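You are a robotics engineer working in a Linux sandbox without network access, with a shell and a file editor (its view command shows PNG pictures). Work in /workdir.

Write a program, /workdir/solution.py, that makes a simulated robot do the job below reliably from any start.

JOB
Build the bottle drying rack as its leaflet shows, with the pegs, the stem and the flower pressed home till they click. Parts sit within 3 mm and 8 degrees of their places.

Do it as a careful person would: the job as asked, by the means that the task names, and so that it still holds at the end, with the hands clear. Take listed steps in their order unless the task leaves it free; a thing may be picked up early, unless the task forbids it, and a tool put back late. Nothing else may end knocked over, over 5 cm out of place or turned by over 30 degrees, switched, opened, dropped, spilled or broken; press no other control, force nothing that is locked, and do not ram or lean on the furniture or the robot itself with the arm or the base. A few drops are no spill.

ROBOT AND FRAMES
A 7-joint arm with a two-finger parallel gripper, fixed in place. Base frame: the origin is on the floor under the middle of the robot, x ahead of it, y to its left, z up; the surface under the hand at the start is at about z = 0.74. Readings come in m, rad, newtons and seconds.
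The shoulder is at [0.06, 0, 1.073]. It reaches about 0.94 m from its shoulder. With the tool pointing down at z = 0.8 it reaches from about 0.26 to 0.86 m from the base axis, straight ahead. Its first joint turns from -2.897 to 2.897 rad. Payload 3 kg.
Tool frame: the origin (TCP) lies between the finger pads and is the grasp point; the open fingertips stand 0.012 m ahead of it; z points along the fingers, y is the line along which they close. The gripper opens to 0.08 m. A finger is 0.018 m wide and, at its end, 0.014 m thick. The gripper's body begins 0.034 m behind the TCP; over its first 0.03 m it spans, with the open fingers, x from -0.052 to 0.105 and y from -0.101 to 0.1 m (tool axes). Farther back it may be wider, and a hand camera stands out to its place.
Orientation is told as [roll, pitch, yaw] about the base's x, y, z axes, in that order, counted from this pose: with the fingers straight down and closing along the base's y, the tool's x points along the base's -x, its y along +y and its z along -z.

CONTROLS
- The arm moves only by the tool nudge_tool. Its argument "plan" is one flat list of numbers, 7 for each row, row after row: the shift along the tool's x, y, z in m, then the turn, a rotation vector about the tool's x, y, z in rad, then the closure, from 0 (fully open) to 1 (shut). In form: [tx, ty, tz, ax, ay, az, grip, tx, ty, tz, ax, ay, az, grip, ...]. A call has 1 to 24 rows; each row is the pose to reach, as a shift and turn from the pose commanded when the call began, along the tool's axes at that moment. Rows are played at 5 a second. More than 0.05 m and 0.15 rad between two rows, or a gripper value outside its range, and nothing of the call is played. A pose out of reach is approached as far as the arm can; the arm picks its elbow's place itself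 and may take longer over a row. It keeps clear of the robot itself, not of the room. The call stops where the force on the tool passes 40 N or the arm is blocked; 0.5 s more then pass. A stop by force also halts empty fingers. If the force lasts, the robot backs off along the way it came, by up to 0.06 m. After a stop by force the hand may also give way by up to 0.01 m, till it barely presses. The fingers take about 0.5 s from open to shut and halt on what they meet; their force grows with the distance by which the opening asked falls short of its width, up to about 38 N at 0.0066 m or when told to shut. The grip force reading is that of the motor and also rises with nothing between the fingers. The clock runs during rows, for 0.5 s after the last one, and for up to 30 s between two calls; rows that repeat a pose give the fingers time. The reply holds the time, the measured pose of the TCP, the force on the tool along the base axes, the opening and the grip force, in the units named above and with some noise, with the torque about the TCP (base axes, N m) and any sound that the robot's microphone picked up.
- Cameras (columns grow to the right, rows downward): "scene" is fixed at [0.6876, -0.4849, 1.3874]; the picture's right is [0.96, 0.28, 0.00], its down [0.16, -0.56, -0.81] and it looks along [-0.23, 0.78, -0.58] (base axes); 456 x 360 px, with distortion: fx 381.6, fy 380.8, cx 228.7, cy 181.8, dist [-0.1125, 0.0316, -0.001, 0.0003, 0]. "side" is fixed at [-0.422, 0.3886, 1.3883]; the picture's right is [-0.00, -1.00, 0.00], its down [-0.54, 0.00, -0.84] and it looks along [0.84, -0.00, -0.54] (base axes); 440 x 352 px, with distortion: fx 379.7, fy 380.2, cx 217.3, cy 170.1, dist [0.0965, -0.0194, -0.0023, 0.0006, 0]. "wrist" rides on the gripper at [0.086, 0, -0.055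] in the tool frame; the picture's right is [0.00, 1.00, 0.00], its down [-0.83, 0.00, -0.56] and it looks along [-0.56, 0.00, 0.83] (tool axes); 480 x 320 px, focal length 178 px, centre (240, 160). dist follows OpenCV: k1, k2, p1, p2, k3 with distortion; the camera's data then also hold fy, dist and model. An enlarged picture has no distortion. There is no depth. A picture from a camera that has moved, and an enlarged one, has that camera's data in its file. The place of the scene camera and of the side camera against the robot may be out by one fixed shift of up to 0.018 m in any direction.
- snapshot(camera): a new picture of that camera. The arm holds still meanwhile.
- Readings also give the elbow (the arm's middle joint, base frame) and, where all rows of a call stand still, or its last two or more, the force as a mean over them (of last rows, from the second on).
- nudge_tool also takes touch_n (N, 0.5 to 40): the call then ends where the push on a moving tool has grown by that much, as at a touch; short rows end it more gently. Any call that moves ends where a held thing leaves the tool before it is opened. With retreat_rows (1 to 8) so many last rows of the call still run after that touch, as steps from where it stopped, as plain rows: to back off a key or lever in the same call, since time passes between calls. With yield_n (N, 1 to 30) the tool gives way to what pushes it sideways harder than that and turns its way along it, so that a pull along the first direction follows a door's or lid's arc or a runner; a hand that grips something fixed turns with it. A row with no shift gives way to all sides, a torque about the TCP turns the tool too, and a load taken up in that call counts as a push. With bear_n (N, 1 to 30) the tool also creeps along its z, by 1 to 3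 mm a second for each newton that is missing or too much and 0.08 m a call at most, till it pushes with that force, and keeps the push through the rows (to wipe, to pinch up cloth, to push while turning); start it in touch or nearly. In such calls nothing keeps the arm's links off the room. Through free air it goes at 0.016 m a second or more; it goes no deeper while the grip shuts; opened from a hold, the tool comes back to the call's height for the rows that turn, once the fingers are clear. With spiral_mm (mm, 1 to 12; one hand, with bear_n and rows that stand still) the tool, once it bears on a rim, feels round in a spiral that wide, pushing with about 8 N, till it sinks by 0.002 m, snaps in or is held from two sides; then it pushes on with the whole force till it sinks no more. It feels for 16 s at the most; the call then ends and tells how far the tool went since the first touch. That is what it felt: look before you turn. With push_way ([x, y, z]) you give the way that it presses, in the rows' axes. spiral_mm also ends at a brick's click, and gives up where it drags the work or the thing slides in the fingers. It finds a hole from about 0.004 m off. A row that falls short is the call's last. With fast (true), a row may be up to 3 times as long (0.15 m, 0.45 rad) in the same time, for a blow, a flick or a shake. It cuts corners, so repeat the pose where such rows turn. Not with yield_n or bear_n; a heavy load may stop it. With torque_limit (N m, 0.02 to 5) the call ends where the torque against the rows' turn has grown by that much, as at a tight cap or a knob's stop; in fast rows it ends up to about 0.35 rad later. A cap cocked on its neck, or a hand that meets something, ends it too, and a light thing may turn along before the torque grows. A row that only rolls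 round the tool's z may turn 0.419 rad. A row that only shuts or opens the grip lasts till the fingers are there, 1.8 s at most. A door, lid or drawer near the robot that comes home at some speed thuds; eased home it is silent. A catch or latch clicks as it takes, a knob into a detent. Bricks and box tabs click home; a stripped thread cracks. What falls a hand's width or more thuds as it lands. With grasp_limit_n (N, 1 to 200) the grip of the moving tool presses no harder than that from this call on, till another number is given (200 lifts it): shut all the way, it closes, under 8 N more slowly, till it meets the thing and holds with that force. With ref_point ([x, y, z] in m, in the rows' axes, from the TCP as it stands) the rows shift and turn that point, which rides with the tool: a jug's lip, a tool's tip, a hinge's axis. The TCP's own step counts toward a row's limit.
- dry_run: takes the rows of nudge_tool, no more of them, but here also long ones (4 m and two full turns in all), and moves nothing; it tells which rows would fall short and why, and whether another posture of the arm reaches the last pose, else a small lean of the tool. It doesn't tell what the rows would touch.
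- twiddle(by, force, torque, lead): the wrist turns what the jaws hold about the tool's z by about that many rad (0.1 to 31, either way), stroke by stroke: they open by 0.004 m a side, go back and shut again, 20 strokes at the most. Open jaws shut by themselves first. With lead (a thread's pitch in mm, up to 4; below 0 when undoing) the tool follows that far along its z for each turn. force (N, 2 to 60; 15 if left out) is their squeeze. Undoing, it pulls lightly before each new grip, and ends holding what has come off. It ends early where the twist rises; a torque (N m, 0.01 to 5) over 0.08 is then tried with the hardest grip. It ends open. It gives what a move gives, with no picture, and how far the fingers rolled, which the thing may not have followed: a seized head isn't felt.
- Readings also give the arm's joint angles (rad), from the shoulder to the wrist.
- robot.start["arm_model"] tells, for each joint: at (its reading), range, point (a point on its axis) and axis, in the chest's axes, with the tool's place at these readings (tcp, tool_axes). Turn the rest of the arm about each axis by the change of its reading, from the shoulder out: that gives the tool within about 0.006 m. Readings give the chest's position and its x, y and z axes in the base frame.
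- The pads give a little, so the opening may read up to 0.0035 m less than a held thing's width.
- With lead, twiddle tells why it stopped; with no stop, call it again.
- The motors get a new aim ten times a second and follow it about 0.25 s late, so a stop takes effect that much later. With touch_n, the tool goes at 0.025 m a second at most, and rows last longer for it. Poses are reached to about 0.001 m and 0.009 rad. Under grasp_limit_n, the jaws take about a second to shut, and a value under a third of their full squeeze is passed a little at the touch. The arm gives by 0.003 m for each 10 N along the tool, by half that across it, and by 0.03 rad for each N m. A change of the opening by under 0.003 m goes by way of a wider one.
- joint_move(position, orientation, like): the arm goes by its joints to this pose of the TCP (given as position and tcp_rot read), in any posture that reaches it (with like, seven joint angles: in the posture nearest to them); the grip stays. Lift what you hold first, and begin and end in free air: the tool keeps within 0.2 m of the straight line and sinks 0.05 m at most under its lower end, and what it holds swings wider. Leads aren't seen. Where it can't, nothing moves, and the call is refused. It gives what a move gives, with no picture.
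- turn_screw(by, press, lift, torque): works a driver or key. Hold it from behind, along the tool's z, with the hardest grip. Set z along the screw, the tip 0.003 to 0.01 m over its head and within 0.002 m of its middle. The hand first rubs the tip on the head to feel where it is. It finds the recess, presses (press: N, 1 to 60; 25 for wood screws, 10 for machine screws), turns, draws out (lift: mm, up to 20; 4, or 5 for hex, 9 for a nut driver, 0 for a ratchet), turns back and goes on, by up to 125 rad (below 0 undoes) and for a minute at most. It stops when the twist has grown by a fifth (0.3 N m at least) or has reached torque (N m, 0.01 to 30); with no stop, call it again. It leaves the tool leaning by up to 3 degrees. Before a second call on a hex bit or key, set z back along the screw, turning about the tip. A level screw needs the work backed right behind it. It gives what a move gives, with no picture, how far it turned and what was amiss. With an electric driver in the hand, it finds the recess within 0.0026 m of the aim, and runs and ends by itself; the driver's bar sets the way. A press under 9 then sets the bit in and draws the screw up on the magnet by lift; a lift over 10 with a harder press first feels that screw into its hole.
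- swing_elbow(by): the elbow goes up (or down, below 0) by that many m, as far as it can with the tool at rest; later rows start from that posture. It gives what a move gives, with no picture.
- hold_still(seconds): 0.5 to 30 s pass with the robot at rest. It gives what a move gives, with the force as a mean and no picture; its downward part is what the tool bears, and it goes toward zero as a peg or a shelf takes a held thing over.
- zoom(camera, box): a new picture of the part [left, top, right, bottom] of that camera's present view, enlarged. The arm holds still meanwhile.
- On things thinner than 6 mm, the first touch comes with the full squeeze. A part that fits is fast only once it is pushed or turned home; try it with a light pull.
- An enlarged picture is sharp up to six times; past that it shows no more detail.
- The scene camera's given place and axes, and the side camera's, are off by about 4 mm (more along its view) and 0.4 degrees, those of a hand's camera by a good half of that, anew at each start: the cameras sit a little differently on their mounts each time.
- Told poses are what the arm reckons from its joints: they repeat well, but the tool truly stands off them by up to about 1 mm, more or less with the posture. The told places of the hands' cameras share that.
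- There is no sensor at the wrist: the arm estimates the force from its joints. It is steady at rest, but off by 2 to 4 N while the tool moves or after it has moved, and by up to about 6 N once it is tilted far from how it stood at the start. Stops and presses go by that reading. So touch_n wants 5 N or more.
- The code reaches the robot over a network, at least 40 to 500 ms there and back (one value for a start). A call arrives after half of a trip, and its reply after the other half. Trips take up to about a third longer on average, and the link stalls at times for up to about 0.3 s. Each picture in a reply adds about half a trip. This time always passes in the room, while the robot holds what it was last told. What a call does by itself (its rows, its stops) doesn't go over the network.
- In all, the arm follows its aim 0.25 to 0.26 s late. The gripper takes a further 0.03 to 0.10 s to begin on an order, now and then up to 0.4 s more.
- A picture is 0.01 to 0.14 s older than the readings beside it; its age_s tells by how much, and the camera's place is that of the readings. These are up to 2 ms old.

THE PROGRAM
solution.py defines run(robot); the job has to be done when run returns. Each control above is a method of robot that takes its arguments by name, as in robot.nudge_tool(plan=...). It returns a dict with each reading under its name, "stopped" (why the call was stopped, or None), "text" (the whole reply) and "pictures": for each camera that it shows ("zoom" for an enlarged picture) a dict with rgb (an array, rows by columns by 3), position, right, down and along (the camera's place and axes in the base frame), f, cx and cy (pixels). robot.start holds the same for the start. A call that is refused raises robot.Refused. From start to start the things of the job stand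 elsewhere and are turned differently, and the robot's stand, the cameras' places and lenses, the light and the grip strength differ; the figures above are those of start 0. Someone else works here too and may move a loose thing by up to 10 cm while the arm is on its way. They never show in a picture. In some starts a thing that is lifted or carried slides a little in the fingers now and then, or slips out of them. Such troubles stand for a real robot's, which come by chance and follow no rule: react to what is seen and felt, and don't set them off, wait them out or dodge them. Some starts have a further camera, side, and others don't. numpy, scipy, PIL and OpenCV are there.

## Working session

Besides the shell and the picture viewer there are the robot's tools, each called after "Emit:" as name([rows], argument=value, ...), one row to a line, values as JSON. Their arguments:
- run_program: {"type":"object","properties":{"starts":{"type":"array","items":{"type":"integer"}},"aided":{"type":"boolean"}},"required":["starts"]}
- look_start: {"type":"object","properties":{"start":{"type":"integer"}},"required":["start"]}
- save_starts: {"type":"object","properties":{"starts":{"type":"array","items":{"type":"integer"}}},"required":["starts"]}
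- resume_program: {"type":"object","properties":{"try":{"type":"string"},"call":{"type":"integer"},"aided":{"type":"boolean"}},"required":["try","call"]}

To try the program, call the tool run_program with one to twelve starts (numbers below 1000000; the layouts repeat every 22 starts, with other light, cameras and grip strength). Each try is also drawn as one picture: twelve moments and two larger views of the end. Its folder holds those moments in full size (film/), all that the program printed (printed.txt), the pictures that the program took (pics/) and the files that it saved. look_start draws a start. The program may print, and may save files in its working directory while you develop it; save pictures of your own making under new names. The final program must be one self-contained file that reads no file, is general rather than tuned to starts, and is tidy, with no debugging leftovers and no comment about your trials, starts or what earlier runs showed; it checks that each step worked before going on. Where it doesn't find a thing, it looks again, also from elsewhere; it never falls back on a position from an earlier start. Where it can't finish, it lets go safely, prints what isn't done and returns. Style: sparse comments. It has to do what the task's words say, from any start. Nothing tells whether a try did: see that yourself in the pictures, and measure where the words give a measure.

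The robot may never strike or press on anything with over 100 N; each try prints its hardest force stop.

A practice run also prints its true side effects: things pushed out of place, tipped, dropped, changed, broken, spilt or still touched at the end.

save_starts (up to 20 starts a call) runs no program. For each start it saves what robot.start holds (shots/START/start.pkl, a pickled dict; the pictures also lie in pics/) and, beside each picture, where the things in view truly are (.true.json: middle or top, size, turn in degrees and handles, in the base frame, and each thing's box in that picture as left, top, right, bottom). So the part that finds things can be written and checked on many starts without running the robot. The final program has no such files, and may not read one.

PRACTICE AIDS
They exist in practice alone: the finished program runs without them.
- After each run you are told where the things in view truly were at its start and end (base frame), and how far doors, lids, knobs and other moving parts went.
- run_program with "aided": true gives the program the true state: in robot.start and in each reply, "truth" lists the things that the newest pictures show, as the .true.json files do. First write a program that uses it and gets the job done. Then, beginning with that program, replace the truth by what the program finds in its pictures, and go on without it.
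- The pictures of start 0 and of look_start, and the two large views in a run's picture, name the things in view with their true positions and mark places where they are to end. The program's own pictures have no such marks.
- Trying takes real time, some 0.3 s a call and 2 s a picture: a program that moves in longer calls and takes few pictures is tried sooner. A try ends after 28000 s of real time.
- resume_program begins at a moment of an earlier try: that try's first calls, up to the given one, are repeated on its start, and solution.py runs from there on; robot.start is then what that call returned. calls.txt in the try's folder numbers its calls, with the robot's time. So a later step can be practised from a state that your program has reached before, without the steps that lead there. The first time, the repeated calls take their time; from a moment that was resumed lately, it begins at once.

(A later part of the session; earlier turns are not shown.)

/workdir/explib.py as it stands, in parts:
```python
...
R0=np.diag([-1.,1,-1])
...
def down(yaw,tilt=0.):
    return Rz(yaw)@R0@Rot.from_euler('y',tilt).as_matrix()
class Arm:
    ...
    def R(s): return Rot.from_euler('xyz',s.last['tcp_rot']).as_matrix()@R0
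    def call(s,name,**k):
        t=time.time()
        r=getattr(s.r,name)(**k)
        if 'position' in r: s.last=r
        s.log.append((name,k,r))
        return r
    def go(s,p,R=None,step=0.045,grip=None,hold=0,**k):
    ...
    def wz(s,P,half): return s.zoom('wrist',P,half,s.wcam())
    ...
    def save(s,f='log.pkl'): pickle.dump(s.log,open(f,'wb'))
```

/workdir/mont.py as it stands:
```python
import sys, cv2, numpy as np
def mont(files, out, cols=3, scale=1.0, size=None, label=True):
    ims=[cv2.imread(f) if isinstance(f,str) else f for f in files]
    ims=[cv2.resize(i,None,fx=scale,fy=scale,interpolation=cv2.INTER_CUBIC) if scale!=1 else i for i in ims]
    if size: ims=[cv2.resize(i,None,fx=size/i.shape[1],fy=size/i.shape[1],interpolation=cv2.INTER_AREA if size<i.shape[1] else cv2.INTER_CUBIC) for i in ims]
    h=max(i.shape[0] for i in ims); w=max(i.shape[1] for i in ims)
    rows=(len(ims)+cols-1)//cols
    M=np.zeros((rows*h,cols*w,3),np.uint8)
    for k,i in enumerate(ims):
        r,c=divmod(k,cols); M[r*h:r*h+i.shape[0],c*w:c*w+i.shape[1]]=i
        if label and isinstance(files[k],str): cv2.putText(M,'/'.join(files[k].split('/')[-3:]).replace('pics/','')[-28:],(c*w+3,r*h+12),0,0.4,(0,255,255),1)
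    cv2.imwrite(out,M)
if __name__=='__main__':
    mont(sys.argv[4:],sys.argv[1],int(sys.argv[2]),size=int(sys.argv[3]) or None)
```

```bash
cd /workdir; python3 - <<'E'
import pickle,glob,numpy as np,os
from explib import *
np.set_printoptions(precision=4,suppress=True,linewidth=200)
for s in sorted(int(x) for x in os.listdir('shots')):
    d=pickle.load(open(f'shots/{s}/start.pkl','rb'))
    w=d['pictures']['wrist']; R=Rot.from_euler('xyz',d['tcp_rot']).as_matrix()@R0
    c=d['pictures']['scene']
    print(s,len(d['pictures']),w['rgb'].shape[:2],w['f'],w['cx'],w['cy'],w.get('dist'),R.T@(w['position']-d['position']),R.T@w['along'],R.T@w['right'],'|',c['rgb'].shape[:2],c['f'],c['position'])
E
```

```text
0 3 (320, 480) 177.7 240.0 160.0 None [ 0.085  -0.0011 -0.0536] [-0.5614  0.0017  0.8275] [ 0.0008  1.     -0.0015] | (360, 456) 381.6 [ 0.6876 -0.4849  1.3874]
1 3 (320, 480) 177.7 240.0 160.0 None [ 0.0863  0.0013 -0.0537] [-0.5634  0.0004  0.8261] [0.0009 1.     0.0002] | (360, 456) 353.7 [-0.0857  0.5532  1.4865]
2 3 (320, 480) 177.7 240.0 160.0 None [ 0.086  -0.0013 -0.0538] [-0.5628 -0.0018  0.8266] [-0.0016  1.      0.001 ] | (360, 456) 356.0 [-0.5686 -0.6131  1.5079]
3 3 (320, 480) 177.7 240.0 160.0 None [ 0.0863  0.0008 -0.0536] [-0.5624 -0.0008  0.8268] [-0.0004  1.      0.0006] | (360, 456) 430.6 [ 0.3427 -0.6616  1.7416]
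4 3 (320, 480) 177.7 240.0 160.0 None [ 0.0854 -0.0014 -0.0537] [-0.5633 -0.0013  0.8263] [-0.001   1.      0.0009] | (360, 456) 366.2 [ 0.0452 -0.8545  1.3872]
5 3 (320, 480) 177.7 240.0 160.0 None [ 0.0847  0.0007 -0.0539] [-0.5622 -0.0005  0.827 ] [-0.0004  1.      0.0004] | (360, 456) 314.4 [-0.2275  0.4187  1.6675]
6 3 (320, 480) 177.7 240.0 160.0 None [ 0.086   0.0014 -0.0537] [-0.5615 -0.0018  0.8274] [-0.0005  1.      0.0018] | (360, 456) 307.2 [ 0.4275 -0.5308  1.7236]
7 3 (320, 480) 177.7 240.0 160.0 None [ 0.0851  0.0017 -0.0536] [-0.5623 -0.0003  0.827 ] [-0.0006  1.     -0.0002] | (360, 456) 313.3 [ 0.5162 -0.1865  1.6393]
8 3 (320, 480) 177.7 240.0 160.0 None [ 0.0837 -0.0006 -0.0536] [-0.5617  0.0014  0.8274] [ 0.      1.     -0.0018] | (360, 456) 288.0 [0.0482 0.9604 1.5995]
9 3 (320, 480) 177.7 240.0 160.0 None [ 0.0842 -0.0009 -0.0535] [-0.5635 -0.0014  0.8262] [0.0003 1.     0.0019] | (360, 456) 430.6 [ 0.5552 -0.734   1.5832]
10 3 (320, 480) 177.7 240.0 160.0 None [ 0.0867 -0.0001 -0.0541] [-0.5605 -0.0009  0.8281] [-0.0007  1.      0.0005] | (360, 456) 330.8 [0.0282 0.4208 1.7277]
11 3 (320, 480) 177.7 240.0 160.0 None [ 0.085  -0.0015 -0.0536] [-0.5627  0.0009  0.8266] [ 0.0003  1.     -0.0008] | (360, 456) 322.9 [0.0927 0.5113 1.691 ]
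12 3 (320, 480) 177.7 240.0 160.0 None [ 0.0843  0.0006 -0.0538] [-0.5612 -0.0001  0.8276] [-0.0009  1.     -0.0004] | (360, 456) 357.1 [ 0.0682 -0.7848  1.4927]
13 3 (320, 480) 177.7 240.0 160.0 None [ 0.0852 -0.0013 -0.054 ] [-0.5634 -0.0001  0.8262] [0.0003 1.     0.0003] | (360, 456) 430.6 [ 0.6218 -0.6219  1.8418]
14 3 (320, 480) 177.7 240.0 160.0 None [ 0.0865  0.0003 -0.054 ] [-0.5622  0.0005  0.827 ] [0.0009 1.     0.0001] | (360, 456) 430.6 [ 0.7731 -0.925   2.0401]
15 3 (320, 480) 177.7 240.0 160.0 None [ 0.0847 -0.0014 -0.0534] [-0.5635  0.0017  0.8261] [ 0.0014  1.     -0.001 ] | (360, 456) 285.8 [-0.1122  0.749   1.6405]
16 3 (320, 480) 177.7 240.0 160.0 None [ 0.086   0.0014 -0.0538] [-0.5638  0.0005  0.826 ] [-0.0003  1.     -0.0008] | (360, 456) 316.9 [ 0.7603 -0.1961  1.5103]
17 3 (320, 480) 177.7 240.0 160.0 None [ 0.0848  0.0009 -0.054 ] [-0.562  -0.0003  0.8272] [-0.0018  1.     -0.0009] | (360, 456) 321.6 [ 0.7882 -0.2912  1.6168]
18 3 (320, 480) 177.7 240.0 160.0 None [ 0.0858 -0.0013 -0.0539] [-0.5605  0.002   0.8281] [ 0.0011  1.     -0.0016] | (360, 456) 312.8 [0.2305 0.3551 1.6794]
19 3 (320, 480) 177.7 240.0 160.0 None [ 0.0844  0.     -0.0542] [-0.5621 -0.002   0.8271] [-0.001   1.      0.0017] | (360, 456) 377.2 [-0.0251 -0.6985  1.4054]
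20 3 (320, 480) 177.7 240.0 160.0 None [ 0.0841 -0.0008 -0.0535] [-0.5611  0.0017  0.8277] [ 0.0019  1.     -0.0008] | (360, 456) 368.4 [ 0.0379 -0.7724  1.4429]
21 3 (320, 480) 177.7 240.0 160.0 None [ 0.0849  0.0006 -0.0541] [-0.5619 -0.0003  0.8273] [0.0002 1.     0.0005] | (360, 456) 342.7 [ 0.7651 -0.3302  1.4314]
22 3 (320, 480) 177.7 240.0 160.0 None [ 0.0864 -0.0009 -0.0539] [-0.5634  0.0027  0.8263] [ 0.0011  1.     -0.0025] | (360, 456) 430.6 [ 0.5816 -0.7164  1.7197]
23 3 (320, 480) 177.7 240.0 160.0 None [ 0.0863 -0.0008 -0.0536] [-0.5623  0.      0.8269] [0.0005 1.     0.0004] | (360, 456) 349.9 [0.0613 0.4952 1.6439]
45 3 (320, 480) 177.7 240.0 160.0 None [ 0.0856 -0.0011 -0.0539] [-0.5627  0.0005  0.8267] [ 0.0007  1.     -0.0001] | (360, 456) 347.3 [0.1036 0.5088 1.6568]
68 3 (320, 480) 177.7 240.0 160.0 None [ 0.0862 -0.0011 -0.0534] [-0.5616 -0.0006  0.8275] [-0.0019  1.     -0.0005] | (360, 456) 342.6 [-0.6083 -0.5468  1.4763]
91 3 (320, 480) 177.7 240.0 160.0 None [ 0.0861 -0.0011 -0.0538] [-0.5623 -0.0007  0.8269] [-0.0021  1.     -0.0005] | (360, 456) 430.6 [ 0.5792 -0.6193  1.7426]
114 3 (320, 480) 177.7 240.0 160.0 None [ 0.0865 -0.0004 -0.054 ] [-0.5618 -0.0001  0.8273] [0.0002 1.     0.0004] | (360, 456) 313.0 [0.392  0.5433 1.5569]
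137 3 (320, 480) 177.7 240.0 160.0 None [ 0.086  -0.0009 -0.0538] [-0.562  -0.0006  0.8271] [0.     1.     0.0006] | (360, 456) 430.6 [ 0.5837 -0.7979  2.1426]
160 3 (320, 480) 177.7 240.0 160.0 None [ 0.0856  0.001  -0.0524] [-0.5606 -0.0006  0.8281] [0.0008 1.     0.0013] | (360, 456) 430.6 [0.8554 1.0859 1.7744]
183 3 (320, 480) 177.7 240.0 160.0 None [ 0.0846  0.0012 -0.054 ] [-0.5618  0.0006  0.8273] [0.002  1.     0.0006] | (360, 456) 430.6 [ 0.4476 -0.7089  1.5686]
206 3 (320, 480) 177.7 240.0 160.0 None [ 0.0865  0.0004 -0.0541] [-0.562  -0.0001  0.8271] [-0.0004  1.     -0.0002] | (360, 456) 405.9 [ 0.6131 -0.4414  1.9164]
229 3 (320, 480) 177.7 240.0 160.0 None [ 0.0867 -0.0008 -0.0537] [-0.5628 -0.0014  0.8266] [-0.0027  1.     -0.0002] | (360, 456) 337.2 [ 0.2823 -0.467   1.3671]
252 3 (320, 480) 177.7 240.0 160.0 None [ 0.0844  0.0008 -0.0534] [-0.5624 -0.0004  0.8269] [0.0005 1.     0.0008] | (360, 456) 363.5 [-0.0557  0.5147  1.6205]
```

```bash
cd /workdir; cat >> explib.py <<'E'
def look(a,P,yaw,h,ang,half,tilt=0.):
    R=down(np.radians(yaw),np.radians(tilt)); fw=np.array([np.cos(np.radians(yaw)),np.sin(np.radians(yaw)),0])
    C=np.array(P)+[0,0,h]-fw*h*np.tan(np.radians(ang))
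    p=C-R@[0.086,0,-0.055]
    a.go(p,R); r=a.go(p,R,hold=1)
    if r['stopped']: print('STOP',r['text'])
    return a.wz(P,half) if half else None
E
cat explib.py > solution.py; cat >> solution.py <<'E'
def run(robot):
    a=Arm(robot)
    a.go([0.45,0.0,1.05],down(0))
    B=[0.547,-0.004,0.773]
    for yaw,h,ang,half in [(0,.3,20,125),(-60,.3,20,125),(-110,.3,25,125),(60,.3,20,125),(120,.3,25,125),(180,.3,20,125),(90,.22,30,160),(0,.2,30,150)]:
        look(a,B,yaw,h,ang,half)
    for P in ([0.48,0.08,.773],[0.55,0.08,.773],[0.6,0.1,.773],[0.6,0.0,.773],[0.55,-0.1,.773]):
        a.wz(P,42)
    for yaw in (0,70,-70):
        look(a,[0.561,0.429,0.765],yaw,.14,35,70)
    for yaw in (0,70,-70):
        look(a,[0.591,0.234,0.765],yaw,.14,35,60)
    for yaw in (0,70,-70):
        look(a,[0.657,0.458,0.765],yaw,.14,35,42)
    for yaw in (0,70,-30):
        look(a,[0.738,0.349,0.765],yaw,.14,35,42)
    for yaw in (90,30,-30,-90):
        look(a,[0.414,0.252,0.785],yaw,.16,35,70)
    a.go([0.45,0.0,1.05],down(0))
    for yaw in (0,-45,-90):
        look(a,[0.618,-0.255,0.84],yaw,.2,40,100)
        a.wz([0.598,-0.438,0.79],50)
        look(a,[0.418,-0.255,0.79],yaw,.2,35,55)
        a.wz([0.418,-0.335,0.81],70)
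    a.go([0.45,0.0,1.05],down(0))
    look(a,[0.73,-0.15,0.79],0,.2,45,0)
    a.call('snapshot',camera='wrist')
    a.wz([0.712,-0.15,0.785],42)
    a.save()
E
```

```text
(no output)
```

Emit:
run_program(starts=[1])

```text
start 1: the program ran to its end; ended at 173 s after 108 calls; force stops 0; side effects: none; picture: runs/007_start1/film.png
truly, at the start (base frame, m): drying rack base middle [0.547, -0.004, 0.756], turned -94.0 degrees; plate hoop middle [0.422, 0.431, 0.782], turned -92.0 degrees; plate hoop middle [0.42, 0.387, 0.782], turned -92.0 degrees; plate hoop middle [0.418, 0.342, 0.782], turned -92.0 degrees; plate hoop middle [0.416, 0.297, 0.782], turned -92.0 degrees; plate hoop middle [0.414, 0.252, 0.782], turned -92.0 degrees; wide branch ring middle [0.561, 0.429, 0.761], turned 132.0 degrees; narrow branch ring middle [0.591, 0.234, 0.761], turned -90.0 degrees; spacer sleeve middle [0.738, 0.349, 0.76], turned 16.0 degrees; spoon pot middle [0.598, -0.438, 0.784], turned -104.0 degrees; short bottle peg middle [0.418, -0.255, 0.788], turned -90.0 degrees; short bottle peg middle [0.418, -0.415, 0.788], turned -90.0 degrees; short bottle peg middle [0.518, -0.335, 0.788], turned -90.0 degrees; tall bottle peg middle [0.418, -0.335, 0.811], turned -90.0 degrees; tall bottle peg middle [0.518, -0.255, 0.811], turned -90.0 degrees; tall bottle peg middle [0.518, -0.415, 0.811], turned -90.0 degrees
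truly, at the end (base frame, m): drying rack base middle [0.547, -0.004, 0.756], turned -94.0 degrees; plate hoop middle [0.422, 0.431, 0.782], turned -92.0 degrees; plate hoop middle [0.42, 0.387, 0.782], turned -92.0 degrees; plate hoop middle [0.418, 0.342, 0.782], turned -92.0 degrees; plate hoop middle [0.416, 0.297, 0.782], turned -92.0 degrees; plate hoop middle [0.414, 0.252, 0.782], turned -92.0 degrees; wide branch ring middle [0.561, 0.429, 0.761], turned 132.0 degrees; narrow branch ring middle [0.591, 0.234, 0.761], turned -90.0 degrees; spacer sleeve middle [0.738, 0.349, 0.76], turned 16.0 degrees; spoon pot middle [0.598, -0.438, 0.784], turned -104.0 degrees; short bottle peg middle [0.418, -0.255, 0.788], turned -90.0 degrees; short bottle peg middle [0.418, -0.415, 0.788], turned -90.0 degrees; short bottle peg middle [0.518, -0.335, 0.788], turned -90.0 degrees; tall bottle peg middle [0.418, -0.335, 0.811], turned -90.0 degrees; tall bottle peg middle [0.518, -0.255, 0.811], turned -90.0 degrees; tall bottle peg middle [0.518, -0.415, 0.811], turned -90.0 degrees
```

```bash
cd /workdir; F=($(ls runs/007_start1/pics/*zoom.png)); echo ${#F[@]}; python3 mont.py v/a.png 4 0 ${F[@]:0:16}; python3 mont.py v/b.png 5 400 ${F[@]:16:30}
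```

```text
42
```

View /workdir/v/a.png

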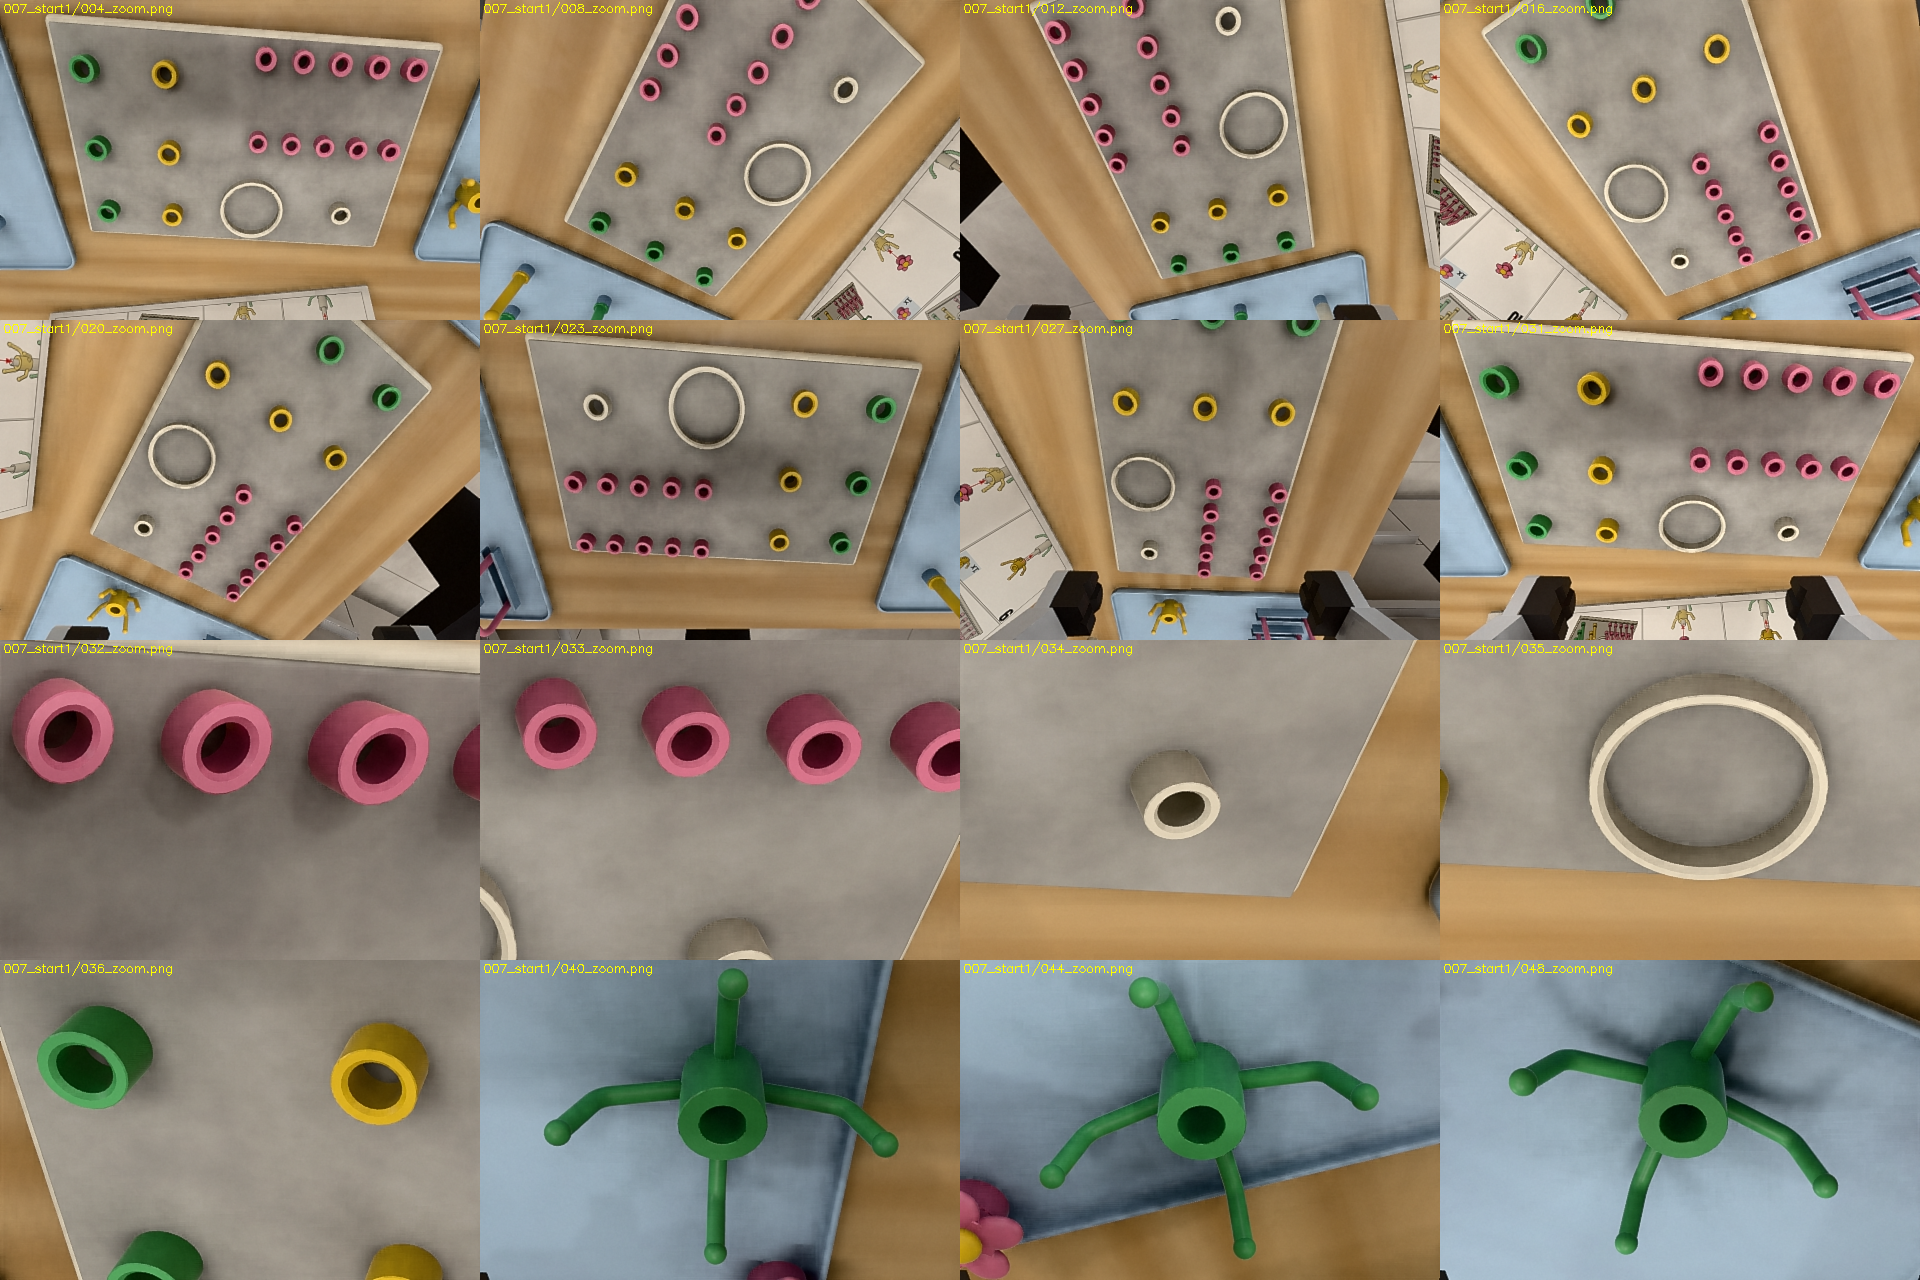

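View /workdir/v/b.png

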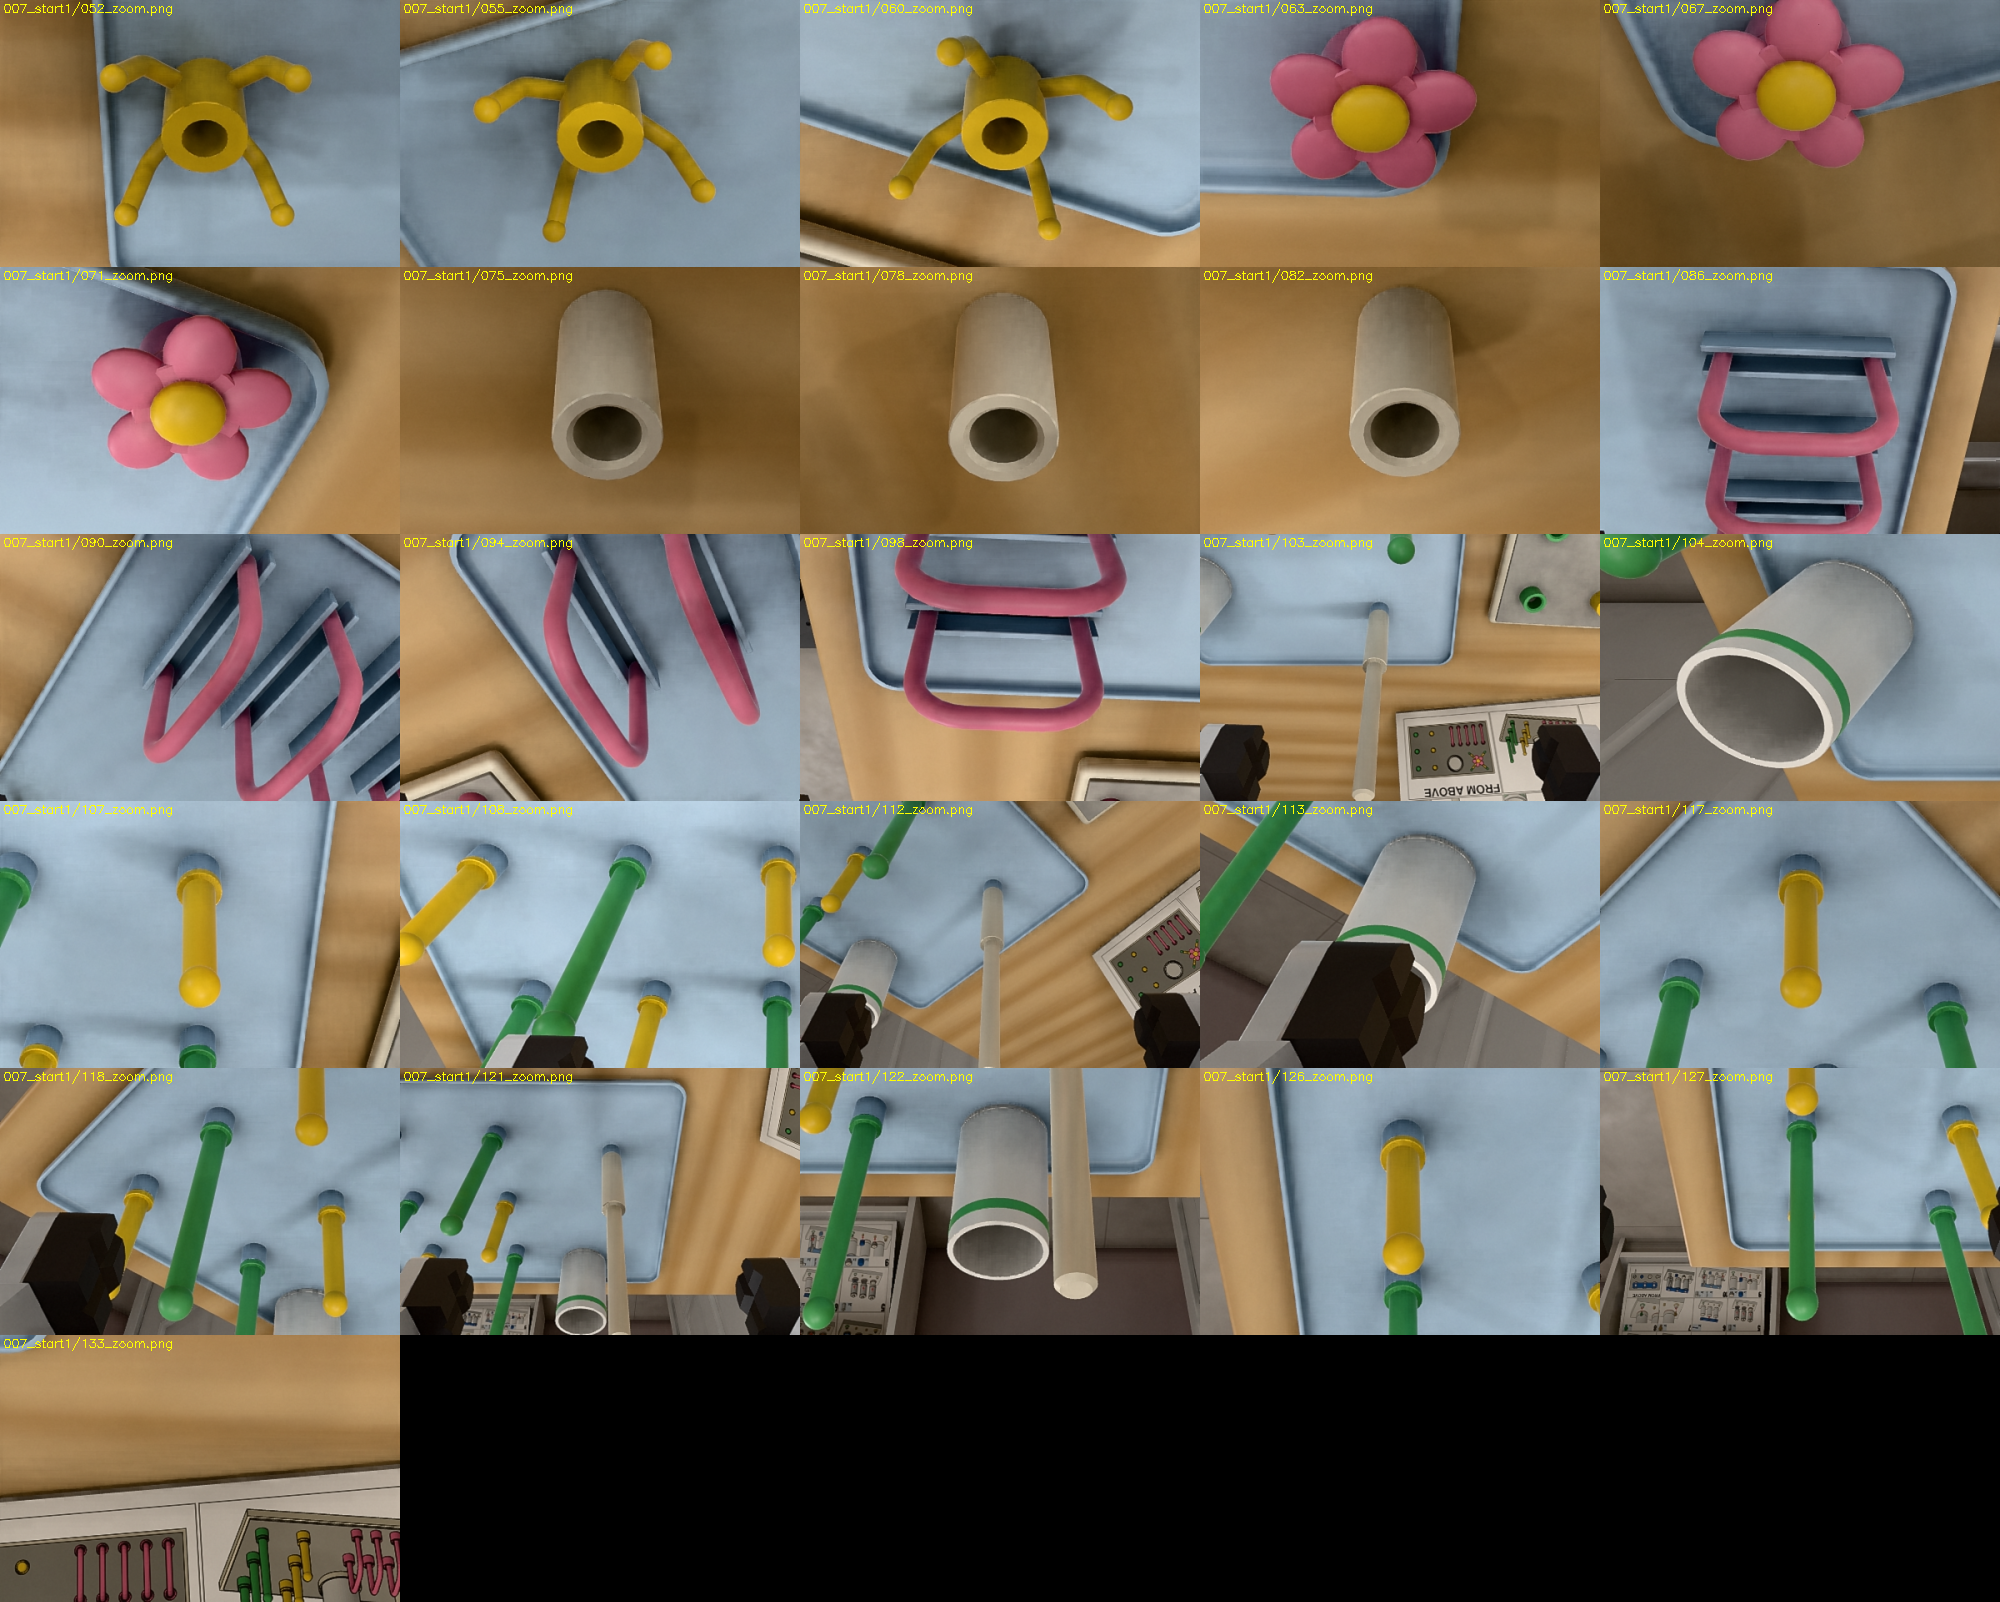

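```bash
cd /workdir; cat > geo.py <<'E'
import numpy as np, cv2, pickle
from scipy.spatial.transform import Rotation as Rot
from scipy.optimize import least_squares
from scipy.ndimage import gaussian_filter1d
np.set_printoptions(precision=4,suppress=True,linewidth=200)
def unit(v): return v/np.linalg.norm(v,axis=-1,keepdims=True)
def pics(run):
    L=pickle.load(open(f'runs/{run}/log.pkl','rb'))
    return [r['pictures'][k] for n,a,r in L for k in r.get('pictures',{})]
def cam(p,m=np.zeros(6)):
    A=np.array([p['right'],p['down'],p['along']]).T
    u,_,v=np.linalg.svd(A); A=u@v
    return p['position']+A@m[:3], A@Rot.from_rotvec(m[3:]).as_matrix()
def proj(p,P,m=np.zeros(6)):
    c,A=cam(p,m); q=(P-c)@A
    return q[...,:2]/q[...,2:]*p['f']+[p['cx']-.5,p['cy']-.5]
def back(p,uv,z,m=np.zeros(6)):
    c,A=cam(p,m); d=A@np.r_[(np.array(uv)-[p['cx']-.5,p['cy']-.5])/p['f'],1]
    return c+d*(z-c[2])/d[2]
def contour(prims,eye):
    P,T=[],[]
    for k in prims:
        if k[0]=='rim':
            c,r=np.array(k[1]),k[2]; a=np.linspace(0,2*np.pi,k[3] if len(k)>3 else 32,endpoint=False)
            e=np.c_[np.cos(a),np.sin(a),0*a]; P.append(c+r*e); T.append(np.c_[-e[:,1],e[:,0],0*a])
        elif k[0] in('ball','egg'):
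            c=np.array(k[1]); M=np.eye(3)*k[2] if k[0]=='ball' else k[2]
            w=np.linalg.solve(M,eye-c); d=np.linalg.norm(w); w/=d
            u=unit(np.cross(w,[.3,.9,.1])); v=np.cross(w,u); a=np.linspace(0,2*np.pi,32,endpoint=False)[:,None]
            P.append(c+(w/d+np.sqrt(1-1/d/d)*(u*np.cos(a)+v*np.sin(a)))@M.T); T.append(unit((-u*np.sin(a)+v*np.cos(a))@M.T))
        elif k[0] in('rod','cyl'):
            a,b,r=np.array(k[1]),np.array(k[2]),k[3]; t=unit(b-a); w=eye-a; w=w-t*(w@t); d=max(np.linalg.norm(w),r*1.001); w=unit(w); s=np.cross(t,w)
            n=k[4] if len(k)>4 else 12; q=a+(b-a)*((np.arange(n)+.5)/n)[:,None]
            for g in(1,-1): P.append(q+r*(w*r/d+g*s*np.sqrt(1-r*r/d/d))); T.append(np.tile(t,(n,1)))
    return np.vstack(P),np.vstack(T)
def sdf(prims,X):
    D=np.full(X.shape[:-1],1.)
    for k in prims:
        if k[0]=='ball': d=np.linalg.norm(X-k[1],axis=-1)-k[2]
        elif k[0]=='egg': d=(np.linalg.norm((X-k[1])@np.linalg.inv(k[2]).T,axis=-1)-1)*.003
        elif k[0] in('rod','cyl'):
            a,b=np.array(k[1]),np.array(k[2]); L=np.linalg.norm(b-a); t=(b-a)/L; s=(X-a)@t
            if k[0]=='rod': d=np.linalg.norm(X-a-np.clip(s,0,L)[...,None]*t,axis=-1)-k[3]
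            else: d=np.maximum(np.linalg.norm(X-a-s[...,None]*t,axis=-1)-k[3],np.maximum(-s,s-L))
        else: continue
        D=np.minimum(D,d)
    return D
def visible(prims,P,eye):
    X=P[:,None]+unit(eye-P)[:,None]*np.r_[0,np.geomspace(.0005,.1,50)][:,None]
    return sdf(prims,X).min(1)>-.00015
def edges(p,uv,n,L):
    if 'lab' not in p: p['lab']=cv2.cvtColor(p['rgb'].astype(np.float32)/255,cv2.COLOR_RGB2Lab)
    s=np.arange(-L-3,L+3.1,.5); t=n[:,::-1]*[1,-1]; pr=0
    for o in(-1,0,1):
        X=(uv[:,None]+n[:,None]*s[:,None]+o*t[:,None]).astype(np.float32)
        pr=pr+cv2.remap(p['lab'],X[...,0],X[...,1],cv2.INTER_LINEAR,borderMode=cv2.BORDER_REPLICATE)/3
    g=np.linalg.norm(gaussian_filter1d(pr,1.5,axis=1,order=1),axis=2)*2
    pk=np.zeros_like(g); pk[:,1:-1]=g[:,1:-1]*((g[:,1:-1]>=g[:,:-2])&(g[:,1:-1]>g[:,2:]))
    sc=pk*np.exp(-(s/L)**2)*(abs(s)<=L); i=np.clip(sc.argmax(1),1,len(s)-2); r=np.arange(len(uv))
    a,b,c=g[r,i-1],g[r,i],g[r,i+1]; d=s[i]+.25*(a-c)/np.minimum(a-2*b+c,-1e-6)
    h,w=p['rgb'].shape[:2]
    ok=(sc[r,i]>1.5)&(uv>3).all(1)&(uv[:,0]<w-4)&(uv[:,1]<h-4)
    return d,ok
def fit(ps,model,x0,Ls,prior=None,out=None,quiet=False):
    """model(x,i)->(prims,R,t,mount)"""
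    x=np.array(x0,float)
    def pts(x,i):
        pr,R,t,m=model(x,i); e=R.T@(cam(ps[i],m)[0]-t); P,T=contour(pr,e)
        return pr,e,P,proj(ps[i],P@R.T+t,m),(lambda:proj(ps[i],(P+1e-4*T)@R.T+t,m))
    for L in Ls:
        obs=[]
        for i,p in enumerate(ps):
            pr,e,P,uv,f=pts(x,i); n=unit(f()-uv)[:,::-1]*[1,-1]
            d,ok=edges(p,uv,n,L); ok&=visible(pr,P,e); obs.append((ok,(uv+n*d[:,None])[ok],n[ok]))
        def res(x):
            r=[((pts(x,i)[3][ok]-q)*n).sum(1) for i,(ok,q,n) in enumerate(obs)]
            return np.concatenate(r+([(x-x0)/prior*.3] if prior is not None else []))
        s=least_squares(res,x,loss='cauchy',f_scale=max(.4,L/5),x_scale=1e-3,diff_step=None,max_nfev=12); x=s.x
        if not quiet: print(L,len(s.fun),'med',np.median(abs(s.fun)).round(3))
    if out:
        ims=[]
        for i,p in enumerate(ps):
            im=cv2.resize(p['rgb'][...,::-1],None,fx=2,fy=2,interpolation=cv2.INTER_CUBIC); pr,e,P,uv,f=pts(x,i)
            for u in uv[visible(pr,P,e)]: cv2.circle(im,tuple(np.round((u+.5)*2-.5).astype(int).tolist()),1,(255,0,0),-1)
            ims.append(im)
        from mont import mont; mont(ims,out,min(3,len(ims)),size=640)
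    return x
E
cat > f1.py <<'E'
from geo import *
ps=pics('007_start1'); print(len(ps))
Rb=Rot.from_euler('z',-94,degrees=True).as_matrix(); tb=np.array([.547,-.004,0])
uvs=[(85,68),(97,149),(110,211),(165,74),(169,155),(172,216),(266,60),(305,63),(342,66),(380,68),(417,71),(258,144),(292,146),(325,148),(358,150),(391,152),(341,216),(251,211)]
for uv in uvs: print(uv,Rb.T@(back(ps[0],uv,.773)-tb))
L=pickle.load(open('runs/007_start1/log.pkl','rb'))
for n,a,r in L[:34]:
    if n=='nudge_tool': print(n,r['t'],r['position'],r['tcp_rot'],r['ft_force'],r['stopped'])
    else: z=r['pictures']['zoom']; print('   ',z['position'],z['along'],z['right'],z['age_s'],z['f'],z['cx'],z['cy'])
E
python3 f1.py
```

```text
43
(85, 68) [ 0.1237 -0.0658  0.773 ]
(97, 149) [ 0.125  -0.0017  0.773 ]
(110, 211) [0.1225 0.0604 0.773 ]
(165, 74) [ 0.0617 -0.0659  0.773 ]
(169, 155) [ 0.0616 -0.0007  0.773 ]
(172, 216) [0.0615 0.0617 0.773 ]
(266, 60) [-0.0164 -0.0811  0.773 ]
(305, 63) [-0.0467 -0.0811  0.773 ]
(342, 66) [-0.0757 -0.0811  0.773 ]
(380, 68) [-0.1055 -0.0817  0.773 ]
(417, 71) [-0.1349 -0.0817  0.773 ]
(258, 144) [-0.0168 -0.016   0.773 ]
(292, 146) [-0.0468 -0.0164  0.773 ]
(325, 148) [-0.0761 -0.0166  0.773 ]
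(358, 150) [-0.1056 -0.0169  0.773 ]
(391, 152) [-0.1352 -0.0172  0.773 ]
(341, 216) [-0.1064  0.0498  0.773 ]
(251, 211) [-0.0166  0.0505  0.773 ]
nudge_tool 1.5 [0.4493, -0.0001, 1.0499] [-0.001, -0.002, -0.004] [0.3, -1.0, 1.8] None
nudge_tool 3.0 [0.5243, -0.0039, 1.0179] [0.001, 0.004, 0.007] [-0.6, -1.0, 1.6] None
nudge_tool 4.4 [0.5244, -0.0035, 1.0175] [-0.004, -0.004, -0.002] [-0.4, -1.6, 0.0] None
    [ 0.4377 -0.0017  1.071 ] [ 0.5655 -0.0036 -0.8247] [ 0.001   1.     -0.0036] 0.11 341.1 239.4 247.8
nudge_tool 7.5 [0.5352, 0.0157, 1.0182] [0.004, 0.006, -1.056] [0.7, 0.1, 2.0] None
nudge_tool 8.9 [0.5352, 0.0155, 1.0183] [-0.004, 0.002, -1.042] [0.0, -0.5, 1.2] None
    [0.4915 0.0908 1.0721] [ 0.2801 -0.4849 -0.8284] [ 0.8634  0.5045 -0.0033] 0.124 341.1 238.5 246.3
nudge_tool 11.8 [0.5655, 0.0477, 1.018] [0.007, -0.007, -1.922] [-1.7, -0.8, 0.4] None
nudge_tool 13.2 [0.5656, 0.0462, 1.018] [-0.003, 0.003, -1.916] [-2.1, -0.6, 0.0] None
    [0.5936 0.1281 1.0716] [-0.1903 -0.5246 -0.8298] [ 0.9414 -0.3371 -0.0028] 0.106 341.1 239.8 214.8
nudge_tool 19.3 [0.5353, -0.0243, 1.0177] [-0.002, -0.003, 1.052] [-0.5, 0.7, -0.4] None
nudge_tool 20.7 [0.5353, -0.0244, 1.0178] [0.0, 0.002, 1.042] [-0.6, -0.2, 0.7] None
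    [ 0.4911 -0.0968  1.0717] [ 0.2829  0.4844 -0.8278] [-0.8638  0.5039 -0.0004] 0.122 341.1 239.8 245.3
nudge_tool 23.9 [0.5743, -0.0503, 1.0182] [0.005, 0.0, 2.098] [0.1, 0.6, 0.0] None
nudge_tool 25.2 [0.5738, -0.0503, 1.0181] [-0.004, -0.002, 2.094] [-0.7, -0.1, -0.2] None
    [ 0.6158 -0.1234  1.0719] [-0.2792  0.4899 -0.8259] [-0.8655 -0.5009 -0.0046] 0.11 341.1 238.8 216.1
nudge_tool 28.5 [0.5704, -0.0039, 1.018] [0.002, 0.0, -3.138] [0.2, -1.0, 1.7] None
nudge_tool 29.8 [0.57, -0.004, 1.0179] [0.002, 0.0, 3.142] [0.3, -1.0, 1.0] None
    [ 0.6549 -0.0026  1.0716] [-0.5617 -0.0007 -0.8274] [ 0.0007 -1.      0.0004] 0.108 341.1 240.6 246.5
nudge_tool 33.9 [0.5468, -0.0454, 0.9378] [0.002, -0.005, 1.564] [0.1, -0.8, 2.1] None
nudge_tool 35.2 [0.5466, -0.0443, 0.9384] [-0.005, 0.0, 1.574] [0.0, -0.7, 1.5] None
    [ 0.5457 -0.1286  0.9919] [ 0.0031  0.5629 -0.8265] [-1.     -0.0034 -0.0061] 0.115 266.5 239.7 180.5
nudge_tool 39.2 [0.5181, -0.0037, 0.9173] [-0.002, 0.0, -0.005] [1.7, 0.6, 1.4] None
nudge_tool 40.5 [0.5172, -0.0046, 0.9186] [-0.001, 0.0, 0.0] [1.2, 0.0, 1.4] None
    [ 0.4308 -0.0031  0.9723] [ 0.5632  0.0001 -0.8263] [-0.0011  1.     -0.0006] 0.13 284.3 239.0 181.0
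    [ 0.4307 -0.0031  0.9723] [ 0.5632  0.0001 -0.8263] [-0.0011  1.     -0.0006] 0.109 1015.2 -205.1 540.0
    [ 0.4307 -0.0031  0.9723] [ 0.5632  0.0001 -0.8263] [-0.0012  1.     -0.0006] 0.132 1015.2 -129.7 222.9
    [ 0.4307 -0.0031  0.9723] [ 0.5632  0.0001 -0.8263] [-0.0011  1.     -0.0006] 0.129 1015.2 -168.0 54.9
    [ 0.4307 -0.0031  0.9723] [ 0.5632  0.0001 -0.8263] [-0.0011  1.     -0.0006] 0.132 1015.2 221.7 55.4
    [ 0.4307 -0.0031  0.9723] [ 0.5632  0.0001 -0.8263] [-0.0011  1.     -0.0006] 0.118 1015.2 655.4 223.4
nudge_tool 47.3 [0.5478, 0.4299, 0.8505] [-0.005, 0.002, -0.002] [-0.3, -1.5, 2.1] None
nudge_tool 48.7 [0.5488, 0.4288, 0.8501] [0.007, 0.002, 0.002] [-0.6, -0.6, 3.2] None
    [0.4625 0.4295 0.9035] [ 0.5619  0.0083 -0.8271] [-0.0023  1.      0.0084] 0.132 609.1 241.4 150.6
nudge_tool 52.1 [0.5574, 0.418, 0.8502] [-0.002, 0.001, 1.229] [-0.9, -1.1, 0.4] None
```

```bash
cd /workdir; cat > f2.py <<'E'
from geo import *
ps=pics('007_start1')[:13]
S=[(.125,-.064),(.125,0),(.125,.064),(.062,-.064),(.062,0),(.062,.064)]+[(-.016-.03*i,y) for y in(-.081,-.016) for i in range(5)]+[(-.106,.051),(-.016,.052)]
S=np.array(S)
kind=[0]*3+[0]*3+[1]*10+[2,3]
def model(x,i):
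    t=np.array([x[0],x[1],0]); R=Rot.from_euler('z',x[2]).as_matrix(); g=x[9:21].reshape(4,3); s=S+x[21:].reshape(-1,2)
    pr=[]
    for (a,b),k in zip(s,kind):
        ro,ri,z=g[k]
        pr+=[('rim',[a,b,z],ro,16 if k<3 else 48),('rim',[a,b,z-(.0015 if k<3 else 0)],ri,16 if k<3 else 48)]
    return pr,R,t,x[3:9]
x0=np.r_[.547,-.004,np.radians(-94),np.zeros(6),.0095,.006,.773,.0085,.0048,.773,.009,.006,.773,.032,.028,.770,np.zeros(36)]
pri=np.r_[1e-3,1e-3,.01,[.003]*3,[.005]*3,[.002]*12,[.003]*36]
x=fit(ps[:8],model,x0,[4,3],pri)
x=fit(ps,model,x,[4,3,2,2],pri,out='v/a.png')
print(x[:3],np.degrees(x[2])); print(x[3:9]); print(x[9:21].reshape(4,3)); print(S+x[21:].reshape(-1,2))
np.save('x_base.npy',x)
E
time python3 f2.py
```

```text
4 4897 med 0.248
3 4914 med 0.172
4 5341 med 0.191
3 5340 med 0.181
2 5319 med 0.173
2 5314 med 0.173
[ 0.5472 -0.0043 -1.637 ] -93.79417177844635
[-0.0008  0.0032 -0.0057 -0.0012  0.0023 -0.0026]
[[0.0098 0.006  0.7756]
 [0.0082 0.0044 0.7759]
 [0.0098 0.006  0.776 ]
 [0.0316 0.0278 0.7707]]
[[ 0.1288 -0.0646]
 [ 0.1285  0.0005]
 [ 0.128   0.0656]
 [ 0.0637 -0.065 ]
 [ 0.0633  0.0001]
 [ 0.063   0.0653]
 [-0.0164 -0.0815]
 [-0.0464 -0.0817]
 [-0.0765 -0.0818]
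 [-0.1065 -0.082 ]
 [-0.1366 -0.0821]
 [-0.0168 -0.0154]
 [-0.0468 -0.0156]
 [-0.0769 -0.0157]
 [-0.1069 -0.0159]
 [-0.137  -0.016 ]
 [-0.1073  0.0513]
 [-0.0171  0.0548]]
real	0m35.681s
user	0m37.024s
sys	0m0.337s
```

```bash
cd /workdir; cat > f3.py <<'E'
from geo import *
import sys
ps=pics('007_start1'); xb=np.load('x_base.npy'); m=xb[3:9]+np.r_[np.array([0,-.562,.827])*.003,0,0,0]
print('mount',m)
Z=np.array([0,0,1.]); I=np.eye(3)
def Rz(a): return Rot.from_euler('z',a).as_matrix()
def ring(x,i):
    ro,ri,h,z0,r1,z1,r2,z2,rr,rb=x[4:]
    pr=[('cyl',[0,0,0],[0,0,h],ro,6),('rim',[0,0,h],ro),('rim',[0,0,h],ri),('rim',[0,0,0],ro)]
    for k in range(4):
        e=np.array([np.cos((k+.5)*np.pi/2),np.sin((k+.5)*np.pi/2),0])
        pr+=[('rod',e*.012+Z*z0,e*r1+Z*z1,rr,8),('rod',e*r1+Z*z1,e*r2+Z*z2,rr,6),('ball',e*r2+Z*z2,rb)]
    return pr,Rz(x[3]),x[:3],m
x0=np.r_[.561,.429,.744,np.radians(132),.012,.0065,.022,.006,.036,.016,.045,.0295,.0028,.0035]
print('wide',fit(ps[13:16],ring,x0,[14,10,6,4,3,2],np.r_[.01,.01,.0003,.1,[.003]*10],out='v/r1.png',quiet=True))
x0=np.r_[.591,.234,.744,np.radians(-90),.012,.0065,.022,.006,.026,.014,.034,.0295,.0028,.0035]
print('narrow',fit(ps[16:19],ring,x0,[14,10,6,4,3,2],np.r_[.01,.01,.0003,.1,[.003]*10],out='v/r2.png',quiet=True))
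def sleeve(x,i):
    ro,ri,h,c=x[3:]
    return [('cyl',[0,0,0],[0,0,h],ro,12),('rim',[0,0,h],ro),('rim',[0,0,h-c],ri),('rim',[0,0,0],ro)],I,x[:3],m
print('sleeve',fit(ps[22:25],sleeve,np.r_[.738,.349,.74,.01,.0062,.04,.001],[14,10,6,4,3,2],np.r_[.01,.01,.003,.003,.003,.003,.0001],out='v/r3.png',quiet=True))
def flower(x,i):
    rp,zp,a,b,c,zc,rc,hc,rh,hh=x[4:]
    pr=[('egg',Z*zc,np.diag([rc,rc,hc])),('cyl',[0,0,0],[0,0,hh],rh,4),('rim',[0,0,0],rh)]
    for k in range(5):
        R=Rz(k*2*np.pi/5); pr.append(('egg',R@[rp,0,zp],R@np.diag([a,b,c])))
    return pr,Rz(x[3]),x[:3],m
c=back(ps[19],(205,142),.768,m); print(c, back(ps[19],(290,120),.765,m)-c)
d=back(ps[19],(290,120),.765,m)-c
print('flower',fit(ps[19:22],flower,np.r_[c[:2],.744,np.arctan2(d[1],d[0]),.0125,.021,.0075,.006,.003,.024,.007,.003,.010,.018],[16,12,8,6,4,3,2],np.r_[.01,.01,.0003,.3,[.003]*10],out='v/r4.png',quiet=True))
from mont import mont
mont([f'v/r{i}.png' for i in(1,2,3,4)],'v/a.png',1,size=1500)
E
time python3 f3.py
```

```text
mount [-0.0008  0.0016 -0.0032 -0.0012  0.0023 -0.0026]
wide [0.5605 0.4308 0.744  2.3114 0.0124 0.0065 0.0256 0.0076 0.0361 0.0139 0.0442 0.0318 0.0029 0.0035]
narrow [ 0.5908  0.2362  0.7442 -1.5721  0.0125  0.0065  0.0255  0.0076  0.025   0.0139  0.0331  0.0317  0.0029  0.0035]
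sleeve [0.7371 0.3517 0.7399 0.0106 0.0062 0.0391 0.001 ]
[0.6526 0.4533 0.768 ] [-0.0024  0.0142 -0.003 ]
flower [0.6554 0.453  0.739  1.7371 0.0133 0.0218 0.0086 0.0074 0.0026 0.0248 0.008  0.0038 0.0104 0.018 ]
real	0m9.667s
user	0m12.956s
sys	0m0.166s
```

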